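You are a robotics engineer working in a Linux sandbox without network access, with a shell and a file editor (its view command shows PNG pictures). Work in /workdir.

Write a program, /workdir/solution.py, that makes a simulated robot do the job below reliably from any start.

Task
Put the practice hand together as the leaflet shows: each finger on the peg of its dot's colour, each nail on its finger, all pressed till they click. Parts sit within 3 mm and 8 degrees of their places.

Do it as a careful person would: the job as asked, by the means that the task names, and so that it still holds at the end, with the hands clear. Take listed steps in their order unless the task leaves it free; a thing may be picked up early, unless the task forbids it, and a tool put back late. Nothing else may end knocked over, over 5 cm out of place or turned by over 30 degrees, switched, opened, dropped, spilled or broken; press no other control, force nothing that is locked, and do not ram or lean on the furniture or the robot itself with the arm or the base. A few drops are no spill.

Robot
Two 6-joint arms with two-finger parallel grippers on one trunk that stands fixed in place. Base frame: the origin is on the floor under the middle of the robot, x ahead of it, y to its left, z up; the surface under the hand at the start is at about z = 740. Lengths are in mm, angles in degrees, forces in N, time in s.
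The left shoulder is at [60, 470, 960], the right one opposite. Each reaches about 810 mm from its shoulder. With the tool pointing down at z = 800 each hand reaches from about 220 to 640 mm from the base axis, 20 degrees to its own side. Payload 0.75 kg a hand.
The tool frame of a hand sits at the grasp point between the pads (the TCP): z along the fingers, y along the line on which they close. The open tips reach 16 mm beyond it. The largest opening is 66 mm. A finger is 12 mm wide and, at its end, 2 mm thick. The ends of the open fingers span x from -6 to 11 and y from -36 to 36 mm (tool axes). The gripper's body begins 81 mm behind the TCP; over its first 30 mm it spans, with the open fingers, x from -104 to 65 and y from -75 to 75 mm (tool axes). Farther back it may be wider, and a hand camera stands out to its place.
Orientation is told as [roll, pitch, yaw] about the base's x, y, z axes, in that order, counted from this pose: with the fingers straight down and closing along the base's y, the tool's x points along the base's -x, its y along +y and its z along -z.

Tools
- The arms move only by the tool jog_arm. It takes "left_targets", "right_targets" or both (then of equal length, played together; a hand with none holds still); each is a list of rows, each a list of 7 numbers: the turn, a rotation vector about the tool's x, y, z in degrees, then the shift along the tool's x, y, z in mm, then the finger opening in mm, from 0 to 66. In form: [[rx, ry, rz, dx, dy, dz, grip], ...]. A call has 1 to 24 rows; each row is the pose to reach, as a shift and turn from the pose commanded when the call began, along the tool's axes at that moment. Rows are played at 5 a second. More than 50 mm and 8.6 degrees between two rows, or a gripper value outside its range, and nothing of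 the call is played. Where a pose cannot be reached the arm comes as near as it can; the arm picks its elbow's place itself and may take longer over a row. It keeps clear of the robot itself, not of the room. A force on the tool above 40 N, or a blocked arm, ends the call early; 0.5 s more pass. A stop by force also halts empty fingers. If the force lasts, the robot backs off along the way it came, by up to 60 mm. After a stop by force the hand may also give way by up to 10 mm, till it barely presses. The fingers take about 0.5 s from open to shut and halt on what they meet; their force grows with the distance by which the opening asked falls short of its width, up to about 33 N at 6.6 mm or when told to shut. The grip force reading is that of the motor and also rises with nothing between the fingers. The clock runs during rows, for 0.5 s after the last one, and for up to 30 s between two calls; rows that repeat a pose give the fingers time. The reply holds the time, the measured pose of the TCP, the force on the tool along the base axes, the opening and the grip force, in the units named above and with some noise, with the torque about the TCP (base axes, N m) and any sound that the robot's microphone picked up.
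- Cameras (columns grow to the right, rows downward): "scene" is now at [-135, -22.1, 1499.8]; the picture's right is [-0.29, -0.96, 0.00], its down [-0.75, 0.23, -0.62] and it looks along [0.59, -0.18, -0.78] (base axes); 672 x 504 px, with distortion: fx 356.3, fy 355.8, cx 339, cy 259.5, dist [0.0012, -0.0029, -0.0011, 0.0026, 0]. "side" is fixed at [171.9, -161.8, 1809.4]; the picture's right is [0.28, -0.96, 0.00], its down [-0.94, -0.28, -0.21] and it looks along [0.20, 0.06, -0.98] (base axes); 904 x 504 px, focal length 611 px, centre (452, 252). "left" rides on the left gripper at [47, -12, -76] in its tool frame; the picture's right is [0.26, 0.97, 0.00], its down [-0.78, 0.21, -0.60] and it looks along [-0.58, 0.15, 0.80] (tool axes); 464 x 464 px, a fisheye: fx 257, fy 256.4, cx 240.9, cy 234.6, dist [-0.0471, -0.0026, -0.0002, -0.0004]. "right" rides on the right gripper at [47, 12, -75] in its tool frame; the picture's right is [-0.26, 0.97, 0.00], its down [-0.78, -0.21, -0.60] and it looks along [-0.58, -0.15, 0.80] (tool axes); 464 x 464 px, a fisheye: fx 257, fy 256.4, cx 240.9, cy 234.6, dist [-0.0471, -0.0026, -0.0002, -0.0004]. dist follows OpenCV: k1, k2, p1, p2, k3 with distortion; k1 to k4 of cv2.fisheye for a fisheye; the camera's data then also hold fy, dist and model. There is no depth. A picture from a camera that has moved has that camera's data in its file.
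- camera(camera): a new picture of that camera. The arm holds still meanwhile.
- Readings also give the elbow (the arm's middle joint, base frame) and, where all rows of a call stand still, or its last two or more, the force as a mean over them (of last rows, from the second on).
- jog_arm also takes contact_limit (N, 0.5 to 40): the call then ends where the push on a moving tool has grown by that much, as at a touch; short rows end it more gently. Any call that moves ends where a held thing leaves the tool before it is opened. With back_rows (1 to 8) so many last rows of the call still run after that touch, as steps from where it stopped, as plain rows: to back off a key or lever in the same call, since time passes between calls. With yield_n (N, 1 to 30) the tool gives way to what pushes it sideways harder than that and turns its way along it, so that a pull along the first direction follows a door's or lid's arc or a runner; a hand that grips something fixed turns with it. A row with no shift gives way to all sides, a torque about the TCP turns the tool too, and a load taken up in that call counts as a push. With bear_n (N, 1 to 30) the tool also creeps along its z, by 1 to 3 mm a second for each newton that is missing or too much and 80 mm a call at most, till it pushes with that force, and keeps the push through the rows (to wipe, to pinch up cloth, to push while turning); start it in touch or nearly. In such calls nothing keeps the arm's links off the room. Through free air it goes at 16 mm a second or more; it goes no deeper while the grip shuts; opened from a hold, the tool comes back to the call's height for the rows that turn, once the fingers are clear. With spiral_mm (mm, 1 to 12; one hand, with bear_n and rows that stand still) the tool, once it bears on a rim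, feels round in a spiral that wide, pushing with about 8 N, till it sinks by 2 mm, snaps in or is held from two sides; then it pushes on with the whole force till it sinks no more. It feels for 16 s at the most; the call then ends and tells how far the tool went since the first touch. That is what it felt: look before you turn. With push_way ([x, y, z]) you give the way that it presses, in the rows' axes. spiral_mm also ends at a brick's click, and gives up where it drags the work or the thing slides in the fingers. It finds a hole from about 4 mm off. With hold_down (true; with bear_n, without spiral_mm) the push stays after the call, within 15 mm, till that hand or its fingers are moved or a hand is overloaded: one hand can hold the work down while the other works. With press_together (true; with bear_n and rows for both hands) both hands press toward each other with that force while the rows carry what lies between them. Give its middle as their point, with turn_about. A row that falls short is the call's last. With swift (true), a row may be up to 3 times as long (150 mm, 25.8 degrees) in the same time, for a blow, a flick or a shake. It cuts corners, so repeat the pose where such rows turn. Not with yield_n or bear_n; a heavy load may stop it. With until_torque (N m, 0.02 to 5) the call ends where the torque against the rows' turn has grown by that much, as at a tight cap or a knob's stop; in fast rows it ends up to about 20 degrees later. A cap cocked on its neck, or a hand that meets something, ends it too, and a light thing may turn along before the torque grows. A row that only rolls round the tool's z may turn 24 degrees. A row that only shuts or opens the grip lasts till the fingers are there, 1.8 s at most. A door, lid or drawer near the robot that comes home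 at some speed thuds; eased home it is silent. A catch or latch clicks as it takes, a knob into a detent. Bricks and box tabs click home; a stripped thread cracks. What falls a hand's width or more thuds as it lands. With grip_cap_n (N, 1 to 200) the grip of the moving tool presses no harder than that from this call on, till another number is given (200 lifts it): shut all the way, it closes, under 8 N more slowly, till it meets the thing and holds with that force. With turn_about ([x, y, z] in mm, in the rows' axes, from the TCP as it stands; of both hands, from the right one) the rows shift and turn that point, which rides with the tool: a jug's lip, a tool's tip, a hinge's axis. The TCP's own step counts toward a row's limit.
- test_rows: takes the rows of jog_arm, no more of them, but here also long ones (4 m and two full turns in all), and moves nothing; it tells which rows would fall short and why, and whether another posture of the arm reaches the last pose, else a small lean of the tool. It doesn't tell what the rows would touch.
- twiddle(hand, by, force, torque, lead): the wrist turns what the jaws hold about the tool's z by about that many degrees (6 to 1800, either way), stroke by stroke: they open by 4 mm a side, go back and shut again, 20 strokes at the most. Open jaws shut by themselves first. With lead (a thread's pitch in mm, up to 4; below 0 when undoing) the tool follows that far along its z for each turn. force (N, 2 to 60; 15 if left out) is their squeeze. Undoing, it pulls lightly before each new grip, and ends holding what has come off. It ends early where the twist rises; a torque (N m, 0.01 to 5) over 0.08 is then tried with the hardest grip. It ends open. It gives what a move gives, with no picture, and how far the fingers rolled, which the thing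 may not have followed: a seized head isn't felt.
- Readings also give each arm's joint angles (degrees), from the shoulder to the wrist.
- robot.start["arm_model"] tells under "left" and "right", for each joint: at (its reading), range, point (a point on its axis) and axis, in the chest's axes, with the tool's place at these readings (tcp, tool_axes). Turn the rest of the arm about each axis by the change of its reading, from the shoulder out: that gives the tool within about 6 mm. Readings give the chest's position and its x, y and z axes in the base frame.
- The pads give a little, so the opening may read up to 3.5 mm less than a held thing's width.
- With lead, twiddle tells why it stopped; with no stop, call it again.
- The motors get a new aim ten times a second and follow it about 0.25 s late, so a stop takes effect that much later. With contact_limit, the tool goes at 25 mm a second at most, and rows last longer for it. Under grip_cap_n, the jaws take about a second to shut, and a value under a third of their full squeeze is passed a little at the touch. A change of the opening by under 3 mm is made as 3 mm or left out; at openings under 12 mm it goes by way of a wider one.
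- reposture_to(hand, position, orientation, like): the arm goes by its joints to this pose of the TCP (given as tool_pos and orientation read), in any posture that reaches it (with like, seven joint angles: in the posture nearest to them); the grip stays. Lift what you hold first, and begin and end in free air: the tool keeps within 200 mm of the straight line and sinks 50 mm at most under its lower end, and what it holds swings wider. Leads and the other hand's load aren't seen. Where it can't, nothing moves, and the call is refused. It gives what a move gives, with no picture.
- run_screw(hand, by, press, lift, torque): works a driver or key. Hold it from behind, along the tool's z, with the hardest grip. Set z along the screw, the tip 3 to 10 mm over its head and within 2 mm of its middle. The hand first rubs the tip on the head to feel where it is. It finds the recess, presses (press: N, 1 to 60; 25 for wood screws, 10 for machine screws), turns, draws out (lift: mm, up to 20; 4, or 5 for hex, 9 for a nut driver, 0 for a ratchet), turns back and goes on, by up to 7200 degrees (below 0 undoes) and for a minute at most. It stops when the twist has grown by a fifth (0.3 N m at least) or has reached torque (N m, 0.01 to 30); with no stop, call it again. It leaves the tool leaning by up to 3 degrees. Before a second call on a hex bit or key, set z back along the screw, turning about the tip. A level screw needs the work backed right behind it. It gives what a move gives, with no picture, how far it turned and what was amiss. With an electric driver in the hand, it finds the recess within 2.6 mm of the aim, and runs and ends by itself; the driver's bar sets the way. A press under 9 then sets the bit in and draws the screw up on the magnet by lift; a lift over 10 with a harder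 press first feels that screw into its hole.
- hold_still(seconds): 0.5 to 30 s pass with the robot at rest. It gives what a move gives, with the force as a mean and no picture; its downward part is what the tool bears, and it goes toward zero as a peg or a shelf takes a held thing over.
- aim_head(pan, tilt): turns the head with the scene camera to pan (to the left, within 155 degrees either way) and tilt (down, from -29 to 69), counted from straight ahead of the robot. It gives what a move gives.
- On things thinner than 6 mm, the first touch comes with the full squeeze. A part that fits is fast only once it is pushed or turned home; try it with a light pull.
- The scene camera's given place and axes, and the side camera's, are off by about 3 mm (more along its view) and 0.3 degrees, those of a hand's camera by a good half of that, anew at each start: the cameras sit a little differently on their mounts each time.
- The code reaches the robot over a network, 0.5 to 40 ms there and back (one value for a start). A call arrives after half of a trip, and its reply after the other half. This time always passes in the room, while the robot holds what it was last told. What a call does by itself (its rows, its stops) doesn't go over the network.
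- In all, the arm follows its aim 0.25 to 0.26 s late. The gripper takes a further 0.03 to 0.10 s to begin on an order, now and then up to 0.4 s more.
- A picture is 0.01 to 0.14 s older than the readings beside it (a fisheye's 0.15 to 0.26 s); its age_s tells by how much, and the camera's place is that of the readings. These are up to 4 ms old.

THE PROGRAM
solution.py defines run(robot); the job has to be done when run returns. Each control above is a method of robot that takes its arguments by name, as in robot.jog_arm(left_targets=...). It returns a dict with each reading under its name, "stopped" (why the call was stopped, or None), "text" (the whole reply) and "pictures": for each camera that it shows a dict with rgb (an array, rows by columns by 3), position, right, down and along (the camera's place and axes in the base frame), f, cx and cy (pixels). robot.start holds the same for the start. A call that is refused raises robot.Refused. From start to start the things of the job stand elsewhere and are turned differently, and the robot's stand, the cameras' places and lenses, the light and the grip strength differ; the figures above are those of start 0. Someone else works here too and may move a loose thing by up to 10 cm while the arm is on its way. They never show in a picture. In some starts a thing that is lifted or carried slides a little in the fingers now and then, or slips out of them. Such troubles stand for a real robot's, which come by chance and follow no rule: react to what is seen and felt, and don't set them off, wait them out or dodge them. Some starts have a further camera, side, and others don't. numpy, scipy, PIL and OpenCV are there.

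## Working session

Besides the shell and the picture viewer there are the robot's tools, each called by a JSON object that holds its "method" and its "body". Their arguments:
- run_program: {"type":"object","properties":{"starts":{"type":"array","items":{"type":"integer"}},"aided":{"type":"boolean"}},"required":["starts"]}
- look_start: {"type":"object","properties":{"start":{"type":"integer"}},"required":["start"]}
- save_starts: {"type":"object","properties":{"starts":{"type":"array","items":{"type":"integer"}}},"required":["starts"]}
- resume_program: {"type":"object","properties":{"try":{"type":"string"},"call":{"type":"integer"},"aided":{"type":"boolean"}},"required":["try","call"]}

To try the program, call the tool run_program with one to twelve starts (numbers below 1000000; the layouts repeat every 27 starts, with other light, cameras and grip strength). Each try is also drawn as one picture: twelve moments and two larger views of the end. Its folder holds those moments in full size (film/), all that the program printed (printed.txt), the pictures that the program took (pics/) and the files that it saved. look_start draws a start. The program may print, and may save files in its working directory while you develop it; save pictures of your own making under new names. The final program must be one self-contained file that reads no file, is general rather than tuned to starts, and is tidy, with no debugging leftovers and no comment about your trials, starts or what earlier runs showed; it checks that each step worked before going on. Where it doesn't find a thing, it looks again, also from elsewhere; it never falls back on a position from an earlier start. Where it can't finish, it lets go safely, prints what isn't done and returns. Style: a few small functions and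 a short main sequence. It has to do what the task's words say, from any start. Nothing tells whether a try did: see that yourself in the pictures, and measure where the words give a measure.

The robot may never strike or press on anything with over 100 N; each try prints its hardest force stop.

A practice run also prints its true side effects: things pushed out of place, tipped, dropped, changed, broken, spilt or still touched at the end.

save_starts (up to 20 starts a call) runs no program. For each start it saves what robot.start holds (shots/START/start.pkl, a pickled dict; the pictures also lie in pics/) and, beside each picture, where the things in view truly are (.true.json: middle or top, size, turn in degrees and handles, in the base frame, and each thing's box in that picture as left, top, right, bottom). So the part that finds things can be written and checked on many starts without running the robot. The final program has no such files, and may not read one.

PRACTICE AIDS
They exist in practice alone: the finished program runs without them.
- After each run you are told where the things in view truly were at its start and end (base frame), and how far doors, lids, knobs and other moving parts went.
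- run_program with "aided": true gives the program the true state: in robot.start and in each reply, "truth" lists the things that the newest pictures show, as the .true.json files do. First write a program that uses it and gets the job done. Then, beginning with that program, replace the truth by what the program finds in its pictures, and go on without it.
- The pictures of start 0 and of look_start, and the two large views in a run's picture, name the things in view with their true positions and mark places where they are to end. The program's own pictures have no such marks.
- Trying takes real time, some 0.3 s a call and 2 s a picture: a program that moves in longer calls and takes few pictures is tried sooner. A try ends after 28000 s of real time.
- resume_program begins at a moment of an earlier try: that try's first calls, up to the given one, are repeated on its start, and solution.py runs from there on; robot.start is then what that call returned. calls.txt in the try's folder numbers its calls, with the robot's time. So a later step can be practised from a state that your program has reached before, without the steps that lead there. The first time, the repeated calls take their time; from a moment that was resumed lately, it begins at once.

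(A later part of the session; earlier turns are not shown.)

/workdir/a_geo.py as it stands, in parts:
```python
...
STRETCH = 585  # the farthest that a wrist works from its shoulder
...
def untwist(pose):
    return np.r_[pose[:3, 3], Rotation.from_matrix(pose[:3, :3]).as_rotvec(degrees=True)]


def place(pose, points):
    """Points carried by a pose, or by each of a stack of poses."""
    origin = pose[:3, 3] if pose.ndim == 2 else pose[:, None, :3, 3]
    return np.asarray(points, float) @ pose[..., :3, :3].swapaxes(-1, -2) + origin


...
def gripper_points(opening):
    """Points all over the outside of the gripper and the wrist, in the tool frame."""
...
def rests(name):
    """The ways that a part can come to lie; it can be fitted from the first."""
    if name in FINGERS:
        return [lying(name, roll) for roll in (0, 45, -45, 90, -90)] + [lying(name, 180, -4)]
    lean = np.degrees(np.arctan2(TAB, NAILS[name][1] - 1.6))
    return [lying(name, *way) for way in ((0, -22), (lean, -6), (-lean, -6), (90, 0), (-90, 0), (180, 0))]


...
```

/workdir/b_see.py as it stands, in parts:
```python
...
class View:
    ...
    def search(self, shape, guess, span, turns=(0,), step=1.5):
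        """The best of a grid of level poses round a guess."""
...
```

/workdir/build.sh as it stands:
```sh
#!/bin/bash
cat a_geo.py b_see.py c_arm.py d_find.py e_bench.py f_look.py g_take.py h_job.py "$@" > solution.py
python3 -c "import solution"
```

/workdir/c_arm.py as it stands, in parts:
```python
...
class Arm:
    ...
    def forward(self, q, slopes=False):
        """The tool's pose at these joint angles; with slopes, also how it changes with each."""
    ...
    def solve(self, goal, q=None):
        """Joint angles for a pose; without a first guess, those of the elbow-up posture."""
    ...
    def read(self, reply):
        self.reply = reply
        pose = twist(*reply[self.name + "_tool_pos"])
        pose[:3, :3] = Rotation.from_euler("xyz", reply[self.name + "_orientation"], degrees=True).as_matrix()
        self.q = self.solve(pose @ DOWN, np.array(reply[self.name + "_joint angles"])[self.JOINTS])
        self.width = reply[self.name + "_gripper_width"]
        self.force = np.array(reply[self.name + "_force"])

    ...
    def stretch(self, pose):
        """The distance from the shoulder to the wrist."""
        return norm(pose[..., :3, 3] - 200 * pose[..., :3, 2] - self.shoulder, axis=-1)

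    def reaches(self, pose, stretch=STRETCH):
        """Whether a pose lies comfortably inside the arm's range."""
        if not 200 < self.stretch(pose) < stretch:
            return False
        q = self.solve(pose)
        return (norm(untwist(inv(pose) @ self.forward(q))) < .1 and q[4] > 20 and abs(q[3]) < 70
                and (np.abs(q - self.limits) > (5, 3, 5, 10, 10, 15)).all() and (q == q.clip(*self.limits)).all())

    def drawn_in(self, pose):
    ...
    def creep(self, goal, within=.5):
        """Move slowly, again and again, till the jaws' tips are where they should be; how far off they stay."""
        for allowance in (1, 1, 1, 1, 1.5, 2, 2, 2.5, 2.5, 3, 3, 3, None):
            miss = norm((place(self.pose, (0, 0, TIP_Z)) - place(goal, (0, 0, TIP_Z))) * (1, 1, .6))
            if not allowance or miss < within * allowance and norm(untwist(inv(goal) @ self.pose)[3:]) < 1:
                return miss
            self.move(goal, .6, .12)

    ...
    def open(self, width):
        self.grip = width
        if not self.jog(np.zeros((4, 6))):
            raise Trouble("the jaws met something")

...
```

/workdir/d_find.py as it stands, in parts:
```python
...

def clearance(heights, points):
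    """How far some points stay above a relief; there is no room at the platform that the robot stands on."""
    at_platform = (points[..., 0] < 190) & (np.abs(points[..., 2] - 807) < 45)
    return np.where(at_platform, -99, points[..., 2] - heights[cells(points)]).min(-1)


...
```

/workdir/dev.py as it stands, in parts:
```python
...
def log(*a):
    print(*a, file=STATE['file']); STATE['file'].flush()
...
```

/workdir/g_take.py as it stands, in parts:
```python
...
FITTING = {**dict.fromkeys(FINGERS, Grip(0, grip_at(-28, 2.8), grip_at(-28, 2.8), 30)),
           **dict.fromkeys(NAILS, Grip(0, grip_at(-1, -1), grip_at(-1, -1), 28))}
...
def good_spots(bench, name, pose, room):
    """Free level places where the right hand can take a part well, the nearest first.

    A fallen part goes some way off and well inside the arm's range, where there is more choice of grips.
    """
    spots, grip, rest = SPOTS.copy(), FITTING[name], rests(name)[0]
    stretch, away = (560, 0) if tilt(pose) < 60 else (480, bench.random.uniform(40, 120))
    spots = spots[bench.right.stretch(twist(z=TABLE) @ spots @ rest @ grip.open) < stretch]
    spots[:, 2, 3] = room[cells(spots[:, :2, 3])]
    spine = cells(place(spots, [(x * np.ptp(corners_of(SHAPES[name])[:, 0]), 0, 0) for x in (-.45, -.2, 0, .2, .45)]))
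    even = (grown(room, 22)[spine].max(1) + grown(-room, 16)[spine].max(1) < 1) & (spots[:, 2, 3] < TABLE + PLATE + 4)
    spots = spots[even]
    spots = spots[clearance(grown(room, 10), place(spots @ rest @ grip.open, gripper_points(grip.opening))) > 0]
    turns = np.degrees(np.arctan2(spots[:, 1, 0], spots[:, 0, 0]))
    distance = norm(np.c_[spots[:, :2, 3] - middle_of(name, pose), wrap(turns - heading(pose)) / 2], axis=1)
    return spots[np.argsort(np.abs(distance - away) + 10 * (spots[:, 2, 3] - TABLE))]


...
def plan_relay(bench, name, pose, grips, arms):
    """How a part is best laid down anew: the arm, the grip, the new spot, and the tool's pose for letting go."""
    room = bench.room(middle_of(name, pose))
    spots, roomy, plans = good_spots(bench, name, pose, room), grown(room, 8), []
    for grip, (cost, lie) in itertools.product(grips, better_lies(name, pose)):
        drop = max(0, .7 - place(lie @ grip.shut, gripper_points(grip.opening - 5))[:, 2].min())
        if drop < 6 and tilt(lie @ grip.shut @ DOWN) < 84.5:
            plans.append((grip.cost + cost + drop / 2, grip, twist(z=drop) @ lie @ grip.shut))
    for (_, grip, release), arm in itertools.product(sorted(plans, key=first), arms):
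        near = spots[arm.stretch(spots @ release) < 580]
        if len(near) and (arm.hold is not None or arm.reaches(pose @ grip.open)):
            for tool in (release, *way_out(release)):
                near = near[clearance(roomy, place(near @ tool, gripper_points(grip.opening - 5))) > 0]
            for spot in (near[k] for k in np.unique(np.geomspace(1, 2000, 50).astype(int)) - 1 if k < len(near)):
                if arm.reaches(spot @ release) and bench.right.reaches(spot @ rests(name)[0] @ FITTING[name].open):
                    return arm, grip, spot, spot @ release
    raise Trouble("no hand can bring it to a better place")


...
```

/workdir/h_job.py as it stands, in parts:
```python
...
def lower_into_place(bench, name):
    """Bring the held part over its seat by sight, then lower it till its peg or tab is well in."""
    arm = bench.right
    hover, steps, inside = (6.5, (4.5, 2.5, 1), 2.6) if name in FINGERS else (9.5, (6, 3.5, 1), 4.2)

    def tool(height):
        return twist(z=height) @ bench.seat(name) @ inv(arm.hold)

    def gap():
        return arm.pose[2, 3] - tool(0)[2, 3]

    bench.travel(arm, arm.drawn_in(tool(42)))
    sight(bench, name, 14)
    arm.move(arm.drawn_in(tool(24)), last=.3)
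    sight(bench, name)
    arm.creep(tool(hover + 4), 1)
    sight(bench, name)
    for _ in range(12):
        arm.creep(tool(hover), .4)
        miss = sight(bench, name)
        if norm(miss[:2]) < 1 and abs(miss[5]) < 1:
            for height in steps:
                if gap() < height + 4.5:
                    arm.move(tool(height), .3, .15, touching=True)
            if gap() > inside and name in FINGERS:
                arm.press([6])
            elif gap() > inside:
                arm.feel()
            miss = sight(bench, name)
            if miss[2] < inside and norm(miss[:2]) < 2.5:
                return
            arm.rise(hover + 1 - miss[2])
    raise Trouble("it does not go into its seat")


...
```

```bash
cd /workdir && cat > v22.py <<'E'
import glob,re,sys,numpy as np,collections
np.set_printoptions(precision=2, suppress=True, linewidth=200)
N='white pink red teal purple'.split()
rows=[]
for d in sorted(sum((glob.glob(f'runs/{k}_*') for k in sys.argv[1:]),[])):
    part=None; miss=None; mv=[]; feel=None; k=0
    for l in open(d+'/log.txt'):
        if l.startswith('lower_into_place'): part=l.split()[1]; mv=[]; miss=None; k=0; feel=None
        elif l.startswith(('let_go','assemble','straighten','RESULT','TROUBLE')): part=None
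        if part not in N: continue
        m=re.search(r'mv lower_into_place r miss \[(.*?)\]',l)
        if m: mv.append([float(x) for x in m.group(1).split()])
        if "['feel'" in l: feel=l
        m=re.match(r'      miss \[(.*?)\]',l)
        if m:
            v=np.array([float(x) for x in m.group(1).split()])
            if miss is not None and miss[2]<13 and mv:
                rows.append((d[5:],part,k,miss,np.array(mv),feel is not None,v)); k+=1
            miss=v; mv=[]; feel=None
print(len(rows))
for n in N:
    r=[x for x in rows if x[1]==n]
    print(n,len(r),'direct ok',sum((not x[5]) and x[6][2]<4.2 for x in r),'feel',sum(x[5] for x in r),'feel ok',sum(x[5] and x[6][2]<4.2 for x in r))
if 1:
  for x in rows:
    if x[5]: print(x[0],x[1],x[2],x[3][[0,1,2,5]],'mv',x[4][0],x[4][-1],'->',x[6][[0,1,2]])
E
python3 v22.py 046 047 048 049 050
```

```text
244
white 45 direct ok 16 feel 29 feel ok 28
pink 47 direct ok 21 feel 26 feel ok 25
red 56 direct ok 25 feel 30 feel ok 17
teal 47 direct ok 32 feel 15 feel ok 14
purple 49 direct ok 28 feel 21 feel ok 18
046_start2000 white 0 [-0.19 -0.76  9.54  0.07] mv [-1.18 -0.29  0.79] [0.12 0.22 2.2 ] -> [ 0.33 -0.51  1.31]
046_start2000 pink 0 [-0.25 -0.11  9.62  0.17] mv [0.15 0.27 1.67] [ 2.81 -0.49  3.34] -> [2.43 1.15 6.39]
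046_start2000 pink 1 [-0.92  0.23  9.22 -0.4 ] mv [-1.02 -0.26  0.47] [-0.89 -0.08  2.96] -> [0.35 0.29 1.09]
046_start2002 white 0 [-0.11 -0.26  9.74 -0.03] mv [1.88 0.9  2.74] [1.88 0.9  2.74] -> [-0.61  0.69  2.63]
046_start2002 red 0 [-0.36 -0.59  9.    0.56] mv [3.08 0.31 2.46] [3.08 0.31 2.46] -> [0.57 3.45 7.04]
046_start2002 red 1 [-0.07 -0.61  8.65  0.83] mv [ 0.75 -0.31  2.52] [ 0.75 -0.31  2.52] -> [-1.52  0.33  4.54]
046_start2002 red 2 [-0.03  0.08  9.53 -0.21] mv [ 1.85 -0.95  1.74] [ 2.18 -0.72  4.16] -> [-0.84  0.42  2.75]
046_start2002 teal 0 [-0.37  0.9   9.79 -0.51] mv [ 1.48 -0.76  1.17] [ 1.67 -0.95  3.47] -> [-0.   -0.59  6.33]
046_start2002 teal 1 [-0.25 -0.75  9.09  0.17] mv [-1.03 -1.48  1.01] [-0.83 -1.48  3.41] -> [0.33 0.32 1.55]
046_start2003 white 0 [-0.03 -0.21  9.14  0.04] mv [0.58 0.45 1.83] [0.34 0.55 3.84] -> [-0.2   0.77  2.82]
046_start2003 pink 0 [ 0.1  -0.03  9.86 -0.24] mv [1.28 0.46 1.36] [1.32 0.48 3.64] -> [0.25 0.53 1.94]
046_start2003 red 0 [0.18 0.33 9.67 0.01] mv [-0.99 -0.55 -0.52] [0.68 0.35 3.96] -> [0.41 0.14 0.2 ]
046_start2003 teal 0 [0.21 0.02 9.57 0.49] mv [-2.14 -1.08  0.44] [-1.62 -1.11  2.84] -> [0.27 0.26 1.36]
046_start2004 white 0 [ 0.21  0.36  9.68 -0.09] mv [-1.06  0.14 -0.03] [-0.76  0.24  2.36] -> [0.42 0.05 1.05]
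046_start2004 red 0 [ 0.55  0.73  9.77 -0.54] mv [ 0.27 -0.47  1.28] [2.24 0.58 3.25] -> [ 0.97 -0.82  4.54]
046_start2004 red 1 [-0.29  0.23 10.52 -0.28] mv [ 0.91 -1.82  1.65] [ 0.82 -0.86  2.11] -> [0.96 0.02 0.59]
046_start2004 teal 0 [0.04 0.45 9.34 0.49] mv [-3.31 -0.5   0.63] [-3.11 -0.5   3.13] -> [0.03 0.35 1.12]
046_start2004 purple 0 [-0.12 -0.09  9.87  0.09] mv [ 0.54 -2.2   0.73] [ 0.67 -2.17  3.12] -> [0.46 0.33 1.06]
046_start2005 white 0 [ 0.12  0.92  9.69 -0.29] mv [0.84 1.9  1.39] [0.9  2.01 3.9 ] -> [0.08 0.09 2.07]
046_start2006 red 0 [-0.55  0.19 10.37 -0.02] mv [1.34 0.83 0.91] [1.67 1.08 3.43] -> [ 0.24 -0.09  1.06]
046_start2006 purple 0 [ 0.46  0.47 10.07 -0.63] mv [ 1.73 -1.03  1.35] [ 1.95 -0.79  3.82] -> [0.33 0.56 1.43]
046_start2007 white 0 [-0.55  0.32 10.35  0.02] mv [-0.6   0.    0.73] [-0.5   0.3   3.13] -> [0.42 0.08 1.56]
046_start2007 pink 0 [ 0.56 -0.04  9.89 -0.03] mv [0.93 0.19 1.49] [0.58 0.25 2.38] -> [0.39 0.29 1.21]
046_start2007 teal 0 [-0.22 -0.8   9.88  0.22] mv [-0.38 -1.01  0.5 ] [-0.27 -0.93  2.89] -> [0.46 0.29 1.59]
046_start2007 purple 0 [ 0.36 -0.53  9.3  -0.08] mv [ 2.18 -1.05  1.22] [ 2.23 -1.32  3.23] -> [ 0.43 -0.1   1.33]
046_start2008 pink 0 [ 0.02 -0.37 10.2  -0.1 ] mv [-0.66 -0.54  0.41] [-0.46 -0.44  2.82] -> [ 0.52 -0.06  1.09]
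046_start2008 red 0 [ 0.16  0.79 10.3  -0.57] mv [ 0.79 -1.87  0.96] [2.   0.48 2.92] -> [0.19 0.2  1.27]
046_start2008 purple 0 [0.1  0.51 9.51 0.22] mv [ 0.82 -1.47  0.86] [ 1.27 -1.2   3.24] -> [0.45 0.37 1.02]
046_start2009 pink 0 [ 0.41 -0.53  9.33 -0.7 ] mv [-0.07  0.03  0.63] [0.36 0.39 2.74] -> [0.2  0.29 1.29]
046_start2010 white 0 [-0.18 -0.08  9.67 -0.12] mv [-0.81 -0.12  0.46] [0.36 0.4  2.85] -> [0.64 0.21 1.56]
046_start2010 red 0 [ 0.55 -0.14  9.22 -0.27] mv [ 3.32 -2.72  1.06] [ 3.13 -1.75  2.87] -> [3.13 0.68 7.16]
046_start2010 purple 0 [ 0.07 -0.38  9.48  0.3 ] mv [-0.7  -0.8   0.21] [1.42 0.27 2.5 ] -> [ 0.7  -0.12  0.86]
046_start2011 white 0 [-0.33  0.47  9.91  0.  ] mv [-1.34 -0.2   1.39] [-1.01  0.15  3.81] -> [0.51 0.72 2.18]
046_start2011 pink 0 [ 0.31  0.77  9.85 -0.68] mv [1.   0.56 0.48] [1.01 0.58 2.79] -> [0.23 0.08 1.2 ]
046_start2011 teal 0 [ 0.7  -0.14 10.09  0.3 ] mv [0.98 0.17 2.18] [0.98 0.17 2.18] -> [-0.63  0.27  2.7 ]
047_start2000 white 0 [ 0.17 -0.17  9.64  0.02] mv [-0.82  0.44  0.68] [-0.71  0.46  3.19] -> [-4.71  2.49  7.21]
047_start2000 white 1 [-0.01  0.04  9.76  0.08] mv [1.94 2.31 2.6 ] [1.94 2.31 2.6 ] -> [-0.05 -0.16  1.7 ]
047_start2000 pink 0 [ 0.37 -0.53  9.97  0.11] mv [1.16 0.08 0.19] [1.25 0.09 2.4 ] -> [0.56 0.29 0.98]
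047_start2000 red 0 [ 0.08 -0.27  8.49  0.37] mv [0.16 2.03 2.46] [0.16 2.03 2.46] -> [-2.6   4.51  6.34]
047_start2000 red 1 [ 0.06  0.9   9.69 -0.51] mv [-0.27  0.11  0.69] [2.48 0.68 5.43] -> [0.66 0.23 0.45]
047_start2000 purple 0 [ 0.02 -0.22 10.31  0.59] mv [ 2.17 -1.68  0.8 ] [ 2.5  -0.98  2.95] -> [0.51 0.43 0.82]
047_start2003 pink 0 [ 0.38  0.29 10.14 -0.2 ] mv [-0.29  0.03  0.08] [-0.19  0.03  2.48] -> [0.57 0.31 1.52]
047_start2007 white 0 [-0.06  0.2  10.18  0.22] mv [-1.09 -0.21  0.64] [-0.92  0.2   3.05] -> [0.68 0.18 2.14]
047_start2007 pink 0 [ 0.   -0.13  9.92  0.12] mv [0.27 0.06 1.03] [0.17 0.5  2.54] -> [0.45 0.23 0.96]
047_start2007 red 0 [ 0.26  0.01  9.17 -0.89] mv [ 2.79 -1.55  1.1 ] [ 2.57 -1.29  2.95] -> [ 0.57 -0.32  0.79]
047_start2007 purple 0 [ 0.18  0.58  9.83 -0.03] mv [ 2.4  -0.59  1.11] [2.68 0.03 3.53] -> [ 0.58 -0.5   6.09]
047_start2007 purple 1 [ 0.27 -0.48  8.43  0.07] mv [-1.42 -1.46  0.64] [-1.07 -0.95  2.95] -> [0.45 0.43 1.77]
047_start2010 white 0 [ 0.21  0.82 10.13  0.3 ] mv [0.26 0.77 0.17] [0.27 0.69 2.58] -> [0.4  0.01 1.15]
047_start2010 red 0 [ 0.38  0.31  9.15 -0.2 ] mv [-0.45  0.39  0.68] [ 1.26 -0.52  2.25] -> [0.46 0.2  0.75]
047_start2012 teal 0 [-0.15 -0.24  9.56  0.2 ] mv [-0.37 -0.25  0.11] [-0.2  -0.25  2.4 ] -> [ 0.66 -0.04  1.87]
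047_start2014 white 0 [ 0.03  0.38  9.6  -0.17] mv [-0.65  0.2   0.7 ] [-0.52  0.2   3.13] -> [ 0.58 -0.01  1.33]
047_start2014 pink 0 [ 0.39 -0.33  9.8   0.24] mv [ 1.38 -0.89  0.42] [ 1.07 -0.17  2.34] -> [0.5  0.11 0.72]
047_start2014 red 0 [-0.68  0.26 10.03 -0.29] mv [ 0.15 -1.84  0.07] [ 0.23 -1.8   2.48] -> [ 0.07 -0.31  2.14]
047_start2014 teal 0 [0.01 0.01 9.95 0.02] mv [ 1.51 -0.35  0.82] [ 1.55 -0.06  2.41] -> [0.25 0.21 1.16]
047_start2015 white 0 [-0.19  0.09 10.08 -0.08] mv [-0.63  0.37  0.88] [-0.57  0.46  3.28] -> [0.45 0.63 2.04]
047_start2015 pink 0 [ 0.18 -0.45 10.25  0.29] mv [1.58 0.58 1.  ] [1.62 0.53 3.28] -> [0.32 0.55 1.59]
047_start2015 teal 0 [ 0.12 -0.3   9.92  0.26] mv [1.32 0.4  1.1 ] [1.64 0.53 3.29] -> [-0.18  0.1   1.79]
047_start2015 purple 0 [ 0.03 -0.22 10.13  0.06] mv [0.49 0.26 0.64] [1.1  0.32 2.28] -> [-0.01  0.03  1.29]
047_start2016 white 0 [-0.52  0.19  9.4   0.11] mv [-0.22 -0.51  0.29] [-0.06 -0.46  2.62] -> [0.82 0.2  1.41]
047_start2016 pink 0 [-0.03 -0.2   9.73  0.07] mv [ 1.3  -2.01  0.56] [ 1.52 -1.88  2.96] -> [0.46 0.21 1.22]
047_start2017 white 0 [-0.25 -0.14  9.6   0.23] mv [-0.64 -0.22  0.43] [-0.3   0.08  2.8 ] -> [0.74 0.22 1.3 ]
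047_start2017 pink 0 [ 0.46  0.02  9.8  -0.39] mv [-0.66 -0.16  0.29] [-0.57  0.02  2.71] -> [0.45 0.17 0.8 ]
047_start2017 red 0 [-0.54  0.42  9.68 -0.46] mv [ 2.3  -0.95  0.23] [ 2.38 -0.75  2.52] -> [1.04 0.63 5.53]
047_start2017 purple 0 [0.11 0.59 9.92 0.29] mv [-1.34  1.11  0.37] [0.07 1.98 3.07] -> [0.04 0.47 1.1 ]
047_start2018 white 0 [ 0.07 -0.35  9.71 -0.16] mv [-0.59 -0.56  0.76] [-0.28 -0.4   3.15] -> [0.35 0.38 2.03]
047_start2018 red 0 [-0.35 -0.07  9.85 -0.28] mv [1.16 0.55 0.38] [1.12 0.51 2.1 ] -> [-0.08  1.22  6.03]
047_start2018 red 1 [ 0.21  0.42 10.24 -0.03] mv [ 0.44 -0.15  1.6 ] [0.79 0.04 2.21] -> [ 0.33 -0.4   1.14]
047_start2019 white 0 [ 0.27 -0.09  9.46  0.13] mv [-0.51 -1.22  0.54] [-0.21 -0.69  2.73] -> [0.56 0.19 1.17]
047_start2019 red 0 [ 0.09  0.54 10.04 -0.03] mv [ 1.39 -0.97  1.04] [3.12 1.06 3.42] -> [-0.56  4.45  6.05]
047_start2019 red 1 [-0.11  0.4  10.   -0.89] mv [ 0.45 -0.32 -0.31] [0.98 0.49 4.29] -> [ 0.7  -0.45  1.22]
047_start2019 teal 0 [-0.28  0.04  9.95  0.46] mv [ 0.23 -2.33  0.37] [ 1.08 -1.42  2.74] -> [0.22 0.13 1.15]
047_start2019 purple 0 [-0.02 -0.19  9.28  0.34] mv [ 1.22 -1.22 -0.06] [ 1.54 -0.26  4.22] -> [0.37 0.16 0.33]
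048_start2021 white 0 [-0.31  0.63  9.78 -0.07] mv [-0.58  0.74  0.92] [-0.38  0.74  3.42] -> [0.54 0.57 1.91]
048_start2021 purple 0 [-0.36  0.22 10.28 -0.34] mv [0.77 0.47 1.65] [0.45 0.28 3.74] -> [0.12 0.48 1.82]
048_start2022 pink 0 [ 0.21  0.27  9.59 -0.31] mv [1.2  0.69 0.59] [1.3  0.52 2.94] -> [ 0.5  -0.13  1.2 ]
048_start2022 red 0 [-0.4   0.29  9.54 -0.26] mv [ 0.9  -0.32  0.47] [ 0.59 -0.11  2.14] -> [0.22 0.08 0.71]
048_start2022 teal 0 [-0.47  0.6   9.54 -0.33] mv [0.58 0.2  0.56] [0.83 0.42 2.71] -> [0.1  0.41 1.31]
048_start2022 purple 0 [ 0.07 -0.28  9.81  0.15] mv [ 0.83 -0.15  0.9 ] [ 1.16 -0.01  2.3 ] -> [0.51 0.07 0.94]
048_start2023 pink 0 [ 0.42 -0.14  9.67  0.51] mv [-0.88 -0.46  0.41] [0.12 0.39 2.2 ] -> [0.59 0.55 1.01]
048_start2023 teal 0 [-0.24 -0.31  9.61 -0.38] mv [-1.68 -0.5   0.21] [-0.82 -0.66  2.41] -> [-0.49  0.61  2.65]
048_start2023 purple 0 [-0.47 -0.    9.23 -0.45] mv [ 0.22 -1.21  0.18] [ 0.79 -1.11  2.39] -> [ 0.37 -0.17  0.91]
048_start2024 white 0 [-0.34  0.02 10.26 -0.28] mv [1.15 0.35 0.47] [1.47 0.09 2.68] -> [ 0.21 -0.03  2.34]
048_start2024 pink 0 [ 0.34 -0.49  9.67  0.22] mv [1.38 1.17 0.53] [1.54 1.31 2.84] -> [0.91 0.07 1.1 ]
048_start2025 pink 0 [ 0.17  0.19  9.33 -0.2 ] mv [ 1.01 -0.01  0.52] [1.1  0.33 2.83] -> [0.5  0.44 1.32]
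048_start2025 red 0 [ 0.61 -0.67  9.73  0.87] mv [0.8  0.22 1.13] [0.98 0.36 3.51] -> [ 0.46 -0.32  1.71]
048_start2026 white 0 [ 0.38 -0.14  9.91  0.02] mv [0.03 0.26 0.81] [0.2  0.32 3.22] -> [ 0.51 -0.02  1.36]
048_start2026 purple 0 [ 0.12  0.18  9.58 -0.05] mv [-0.66 -0.55  0.3 ] [-0.54 -0.45  2.7 ] -> [ 0.29 -0.6   1.4 ]
048_start2027 pink 0 [-0.67 -0.7   9.57  0.24] mv [0.25 0.35 0.19] [0.35 0.25 2.59] -> [0.41 0.38 1.24]
048_start2027 red 1 [0.03 0.22 9.88 0.21] mv [-0.43 -0.93  0.28] [0.95 0.88 4.62] -> [-2.23  8.23  6.05]
048_start2027 red 2 [ 0.41  0.8   8.83 -0.52] mv [1.14 2.   0.48] [0.53 0.45 2.26] -> [ 0.51 -0.3   1.09]
048_start2027 teal 0 [ 0.26 -0.03 10.1   0.14] mv [ 1.42 -1.85  0.98] [ 1.99 -0.54  3.01] -> [0.36 0.04 1.08]
048_start2027 purple 0 [ 0.33  0.07 10.18  0.41] mv [ 1.01 -1.9   0.13] [ 1.21 -1.83  2.46] -> [ 0.24 -0.03  0.85]
048_start2028 white 0 [-0.15 -0.01  9.7  -0.15] mv [-1.44 -0.36 -0.12] [-0.58 -0.    3.59] -> [ 0.88 -0.43  0.31]
048_start2028 red 0 [ 0.64  0.13  9.7  -0.67] mv [ 0.92 -0.97  1.19] [ 1.35 -0.7   3.57] -> [0.15 1.17 7.2 ]
048_start2028 teal 0 [-0.14 -0.54  9.74  0.3 ] mv [-0.44  0.11  1.03] [0.78 0.71 2.3 ] -> [ 0.5  -0.05  0.99]
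048_start2030 white 0 [ 0.34 -0.27  9.49  0.19] mv [-0.44 -0.55  0.63] [-0.21 -0.46  3.02] -> [0.63 0.45 1.01]
048_start2031 white 0 [-0.13 -0.04  9.34  0.15] mv [1.52 0.63 0.63] [1.62 0.59 3.01] -> [0.44 0.25 1.6 ]
048_start2031 red 0 [ 0.   -0.1   9.38 -0.66] mv [ 0.49 -2.41  0.53] [ 1.15 -1.56  2.69] -> [ 0.51 -0.28  1.26]
049_start2000 white 0 [ 0.62 -0.62  9.7   0.24] mv [-0.56 -0.79  0.71] [-0.34 -0.57  3.21] -> [0.33 0.2  1.95]
049_start2000 pink 0 [-0.31  0.24  9.72 -0.15] mv [-0.13  0.66  0.55] [0.07 0.76 2.95] -> [0.56 0.25 1.43]
049_start2000 purple 0 [-0.25 -0.31  8.77  0.17] mv [-0.45 -0.89  0.16] [-0.3  -0.88  2.66] -> [0.33 0.12 0.66]
049_start2003 pink 0 [-0.17  0.57 10.18 -0.82] mv [0.71 0.3  0.58] [1.17 0.49 2.76] -> [0.63 0.57 1.19]
049_start2010 white 0 [-0.01 -0.51  9.46 -0.2 ] mv [-0.37 -0.44  0.97] [-0.26 -0.41  3.37] -> [0.57 0.28 1.52]
049_start2010 pink 0 [ 0.03  0.16  9.85 -0.15] mv [0.22 0.28 0.47] [0.24 0.27 2.87] -> [0.39 0.38 1.4 ]
049_start2010 purple 0 [ 0.16  0.35 10.   -0.21] mv [-0.98 -0.56 -0.08] [-0.88 -0.48  2.31] -> [-1.39  3.01  6.13]
049_start2010 purple 1 [-0.42 -0.37  9.94  0.19] mv [-0.66 -0.12  0.05] [-0.56 -0.12  2.45] -> [0.77 0.3  2.07]
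049_start2026 white 0 [-0.1   0.11  9.65 -0.13] mv [ 0.02 -0.08  0.53] [ 0.1  -0.01  2.93] -> [0.41 0.18 1.38]
049_start2026 red 0 [ 0.29  0.66 10.17 -0.74] mv [-0.58 -0.41  0.25] [0.81 0.54 2.47] -> [ 0.71 -0.19  1.48]
049_start2026 purple 0 [-0.18 -0.26 10.09  0.38] mv [-0.21 -0.48  0.17] [-0.08 -0.48  2.57] -> [-4.58  1.24  6.68]
049_start2027 white 0 [ 0.12  0.6  10.32  0.01] mv [-0.66  0.89  0.78] [-0.49  0.82  3.19] -> [0.45 0.47 1.96]
049_start2028 purple 0 [0.1  0.2  9.93 0.69] mv [-0.57  0.4   0.02] [-0.46  0.35  4.22] -> [ 0.49 -0.25  1.3 ]
050_start2026 white 0 [-0.3   0.15 10.13  0.34] mv [-1.02 -0.24  1.04] [-0.83 -0.26  3.44] -> [ 0.04 -0.02  1.56]
050_start2026 pink 0 [-0.61  0.23  9.85 -0.66] mv [-0.64 -0.29  0.76] [-0.54 -0.29  3.16] -> [ 0.27 -0.06  1.21]
050_start2026 red 0 [ 0.04  0.8  10.28 -0.67] mv [-1.65 -0.23  0.2 ] [-1.32 -0.03  2.7 ] -> [ 0.54 -0.29  4.65]
050_start2026 red 1 [-0.09 -0.93  9.68  0.58] mv [ 0.24  0.21 -0.05] [0.22 0.16 2.36] -> [ 0.35 -0.35  1.1 ]
050_start2027 pink 0 [ 0.06 -0.07  8.65 -0.15] mv [-0.47  0.68  0.63] [0.34 0.21 2.54] -> [0.44 0.32 1.55]
050_start2027 red 0 [-0.17 -0.16  9.7  -0.26] mv [0.71 0.49 1.18] [1.06 0.7  2.59] -> [-0.47  2.16  6.79]
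050_start2028 pink 0 [0.05 0.16 9.42 0.04] mv [-0.72  0.58 -0.1 ] [-0.52  0.73  2.19] -> [0.56 0.07 0.88]
050_start2028 red 0 [ 0.1  -0.1   9.44  0.17] mv [0.64 1.51 0.4 ] [1.31 1.55 2.48] -> [-0.45  2.17  6.13]
050_start2028 teal 0 [-0.11 -0.08  9.91  0.09] mv [0.76 0.15 0.96] [0.88 0.07 2.24] -> [0.42 0.11 1.24]
050_start2029 pink 0 [ 0.21 -0.02  9.81  0.19] mv [-0.08  0.77  0.85] [-0.08  0.77  3.15] -> [0.43 0.26 1.62]
```

```bash
cd /workdir && python3 - <<'E'
def sub(f,*pairs):
    s=open(f).read()
    for a,b in pairs:
        assert s.count(a)==1,(f,a)
        s=s.replace(a,b)
    open(f,'w').write(s)
sub('c_arm.py',('''    def reaches(self, pose, stretch=STRETCH):
        """Whether a pose lies comfortably inside the arm's range."""
        if not 200 < self.stretch(pose) < stretch:
            return False
        q = self.solve(pose)
        return (norm(untwist(inv(pose) @ self.forward(q))) < .1 and q[4] > 20 and abs(q[3]) < 70
                and (np.abs(q - self.limits) > (5, 3, 5, 10, 10, 15)).all() and (q == q.clip(*self.limits)).all())
''','''    def reaches(self, pose, spare=0):
        """Whether a pose lies comfortably inside the arm's range, with so much to spare."""
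        if not 200 + spare < self.stretch(pose) < STRETCH:
            return False
        q = self.solve(pose)
        leeway = np.minimum(q - self.limits[0], self.limits[1] - q) - spare
        return (norm(untwist(inv(pose) @ self.forward(q))) < .1 and q[4] > 20 and abs(q[3]) < 70
                and (leeway > (5, 3, 5, 10, 10, 15)).all())
'''))
sub('d_find.py',('''def clearance(heights, points):
    """How far some points stay above a relief; there is no room at the platform that the robot stands on."""
    at_platform = (points[..., 0] < 190) &''','''def clearance(heights, points, spare=0):
    """How far some points stay above a relief; there is no room at the platform that the robot stands on."""
    at_platform = (points[..., 0] < 190 + spare) &'''))
sub('g_take.py',("place(spots @ rest @ grip.open, gripper_points(grip.opening))) > 0]","place(spots @ rest @ grip.open, gripper_points(grip.opening)), 10) > 0]"),
 ("bench.right.reaches(spot @ rests(name)[0] @ FITTING[name].open):","bench.right.reaches(spot @ rests(name)[0] @ FITTING[name].open, 6):"))
sub('h_job.py',("    for _ in range(12):\n        arm.creep(tool(hover), .4)","    for tries in range(15):\n        arm.creep(tool(hover), .4)"),
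 ("            elif gap() > inside:\n","            elif gap() > inside and tries > 2:\n"),
 ('''    """Bring the held part over its seat by sight, then lower it till its peg or tab is well in."""''',
  '''    """Bring the held part over its seat by sight, then lower it till its peg or tab is well in.

    Feeling for a slot can turn the finger, so a nail is first tried a few times without that.
    """'''))
E
./build.sh dev.py; awk 'length>120' [a-h]_*.py; grep -n "gripper_points(grip.opening)), 10" g_take.py
```

```text
76:    spots = spots[clearance(grown(room, 10), place(spots @ rest @ grip.open, gripper_points(grip.opening)), 10) > 0]
```

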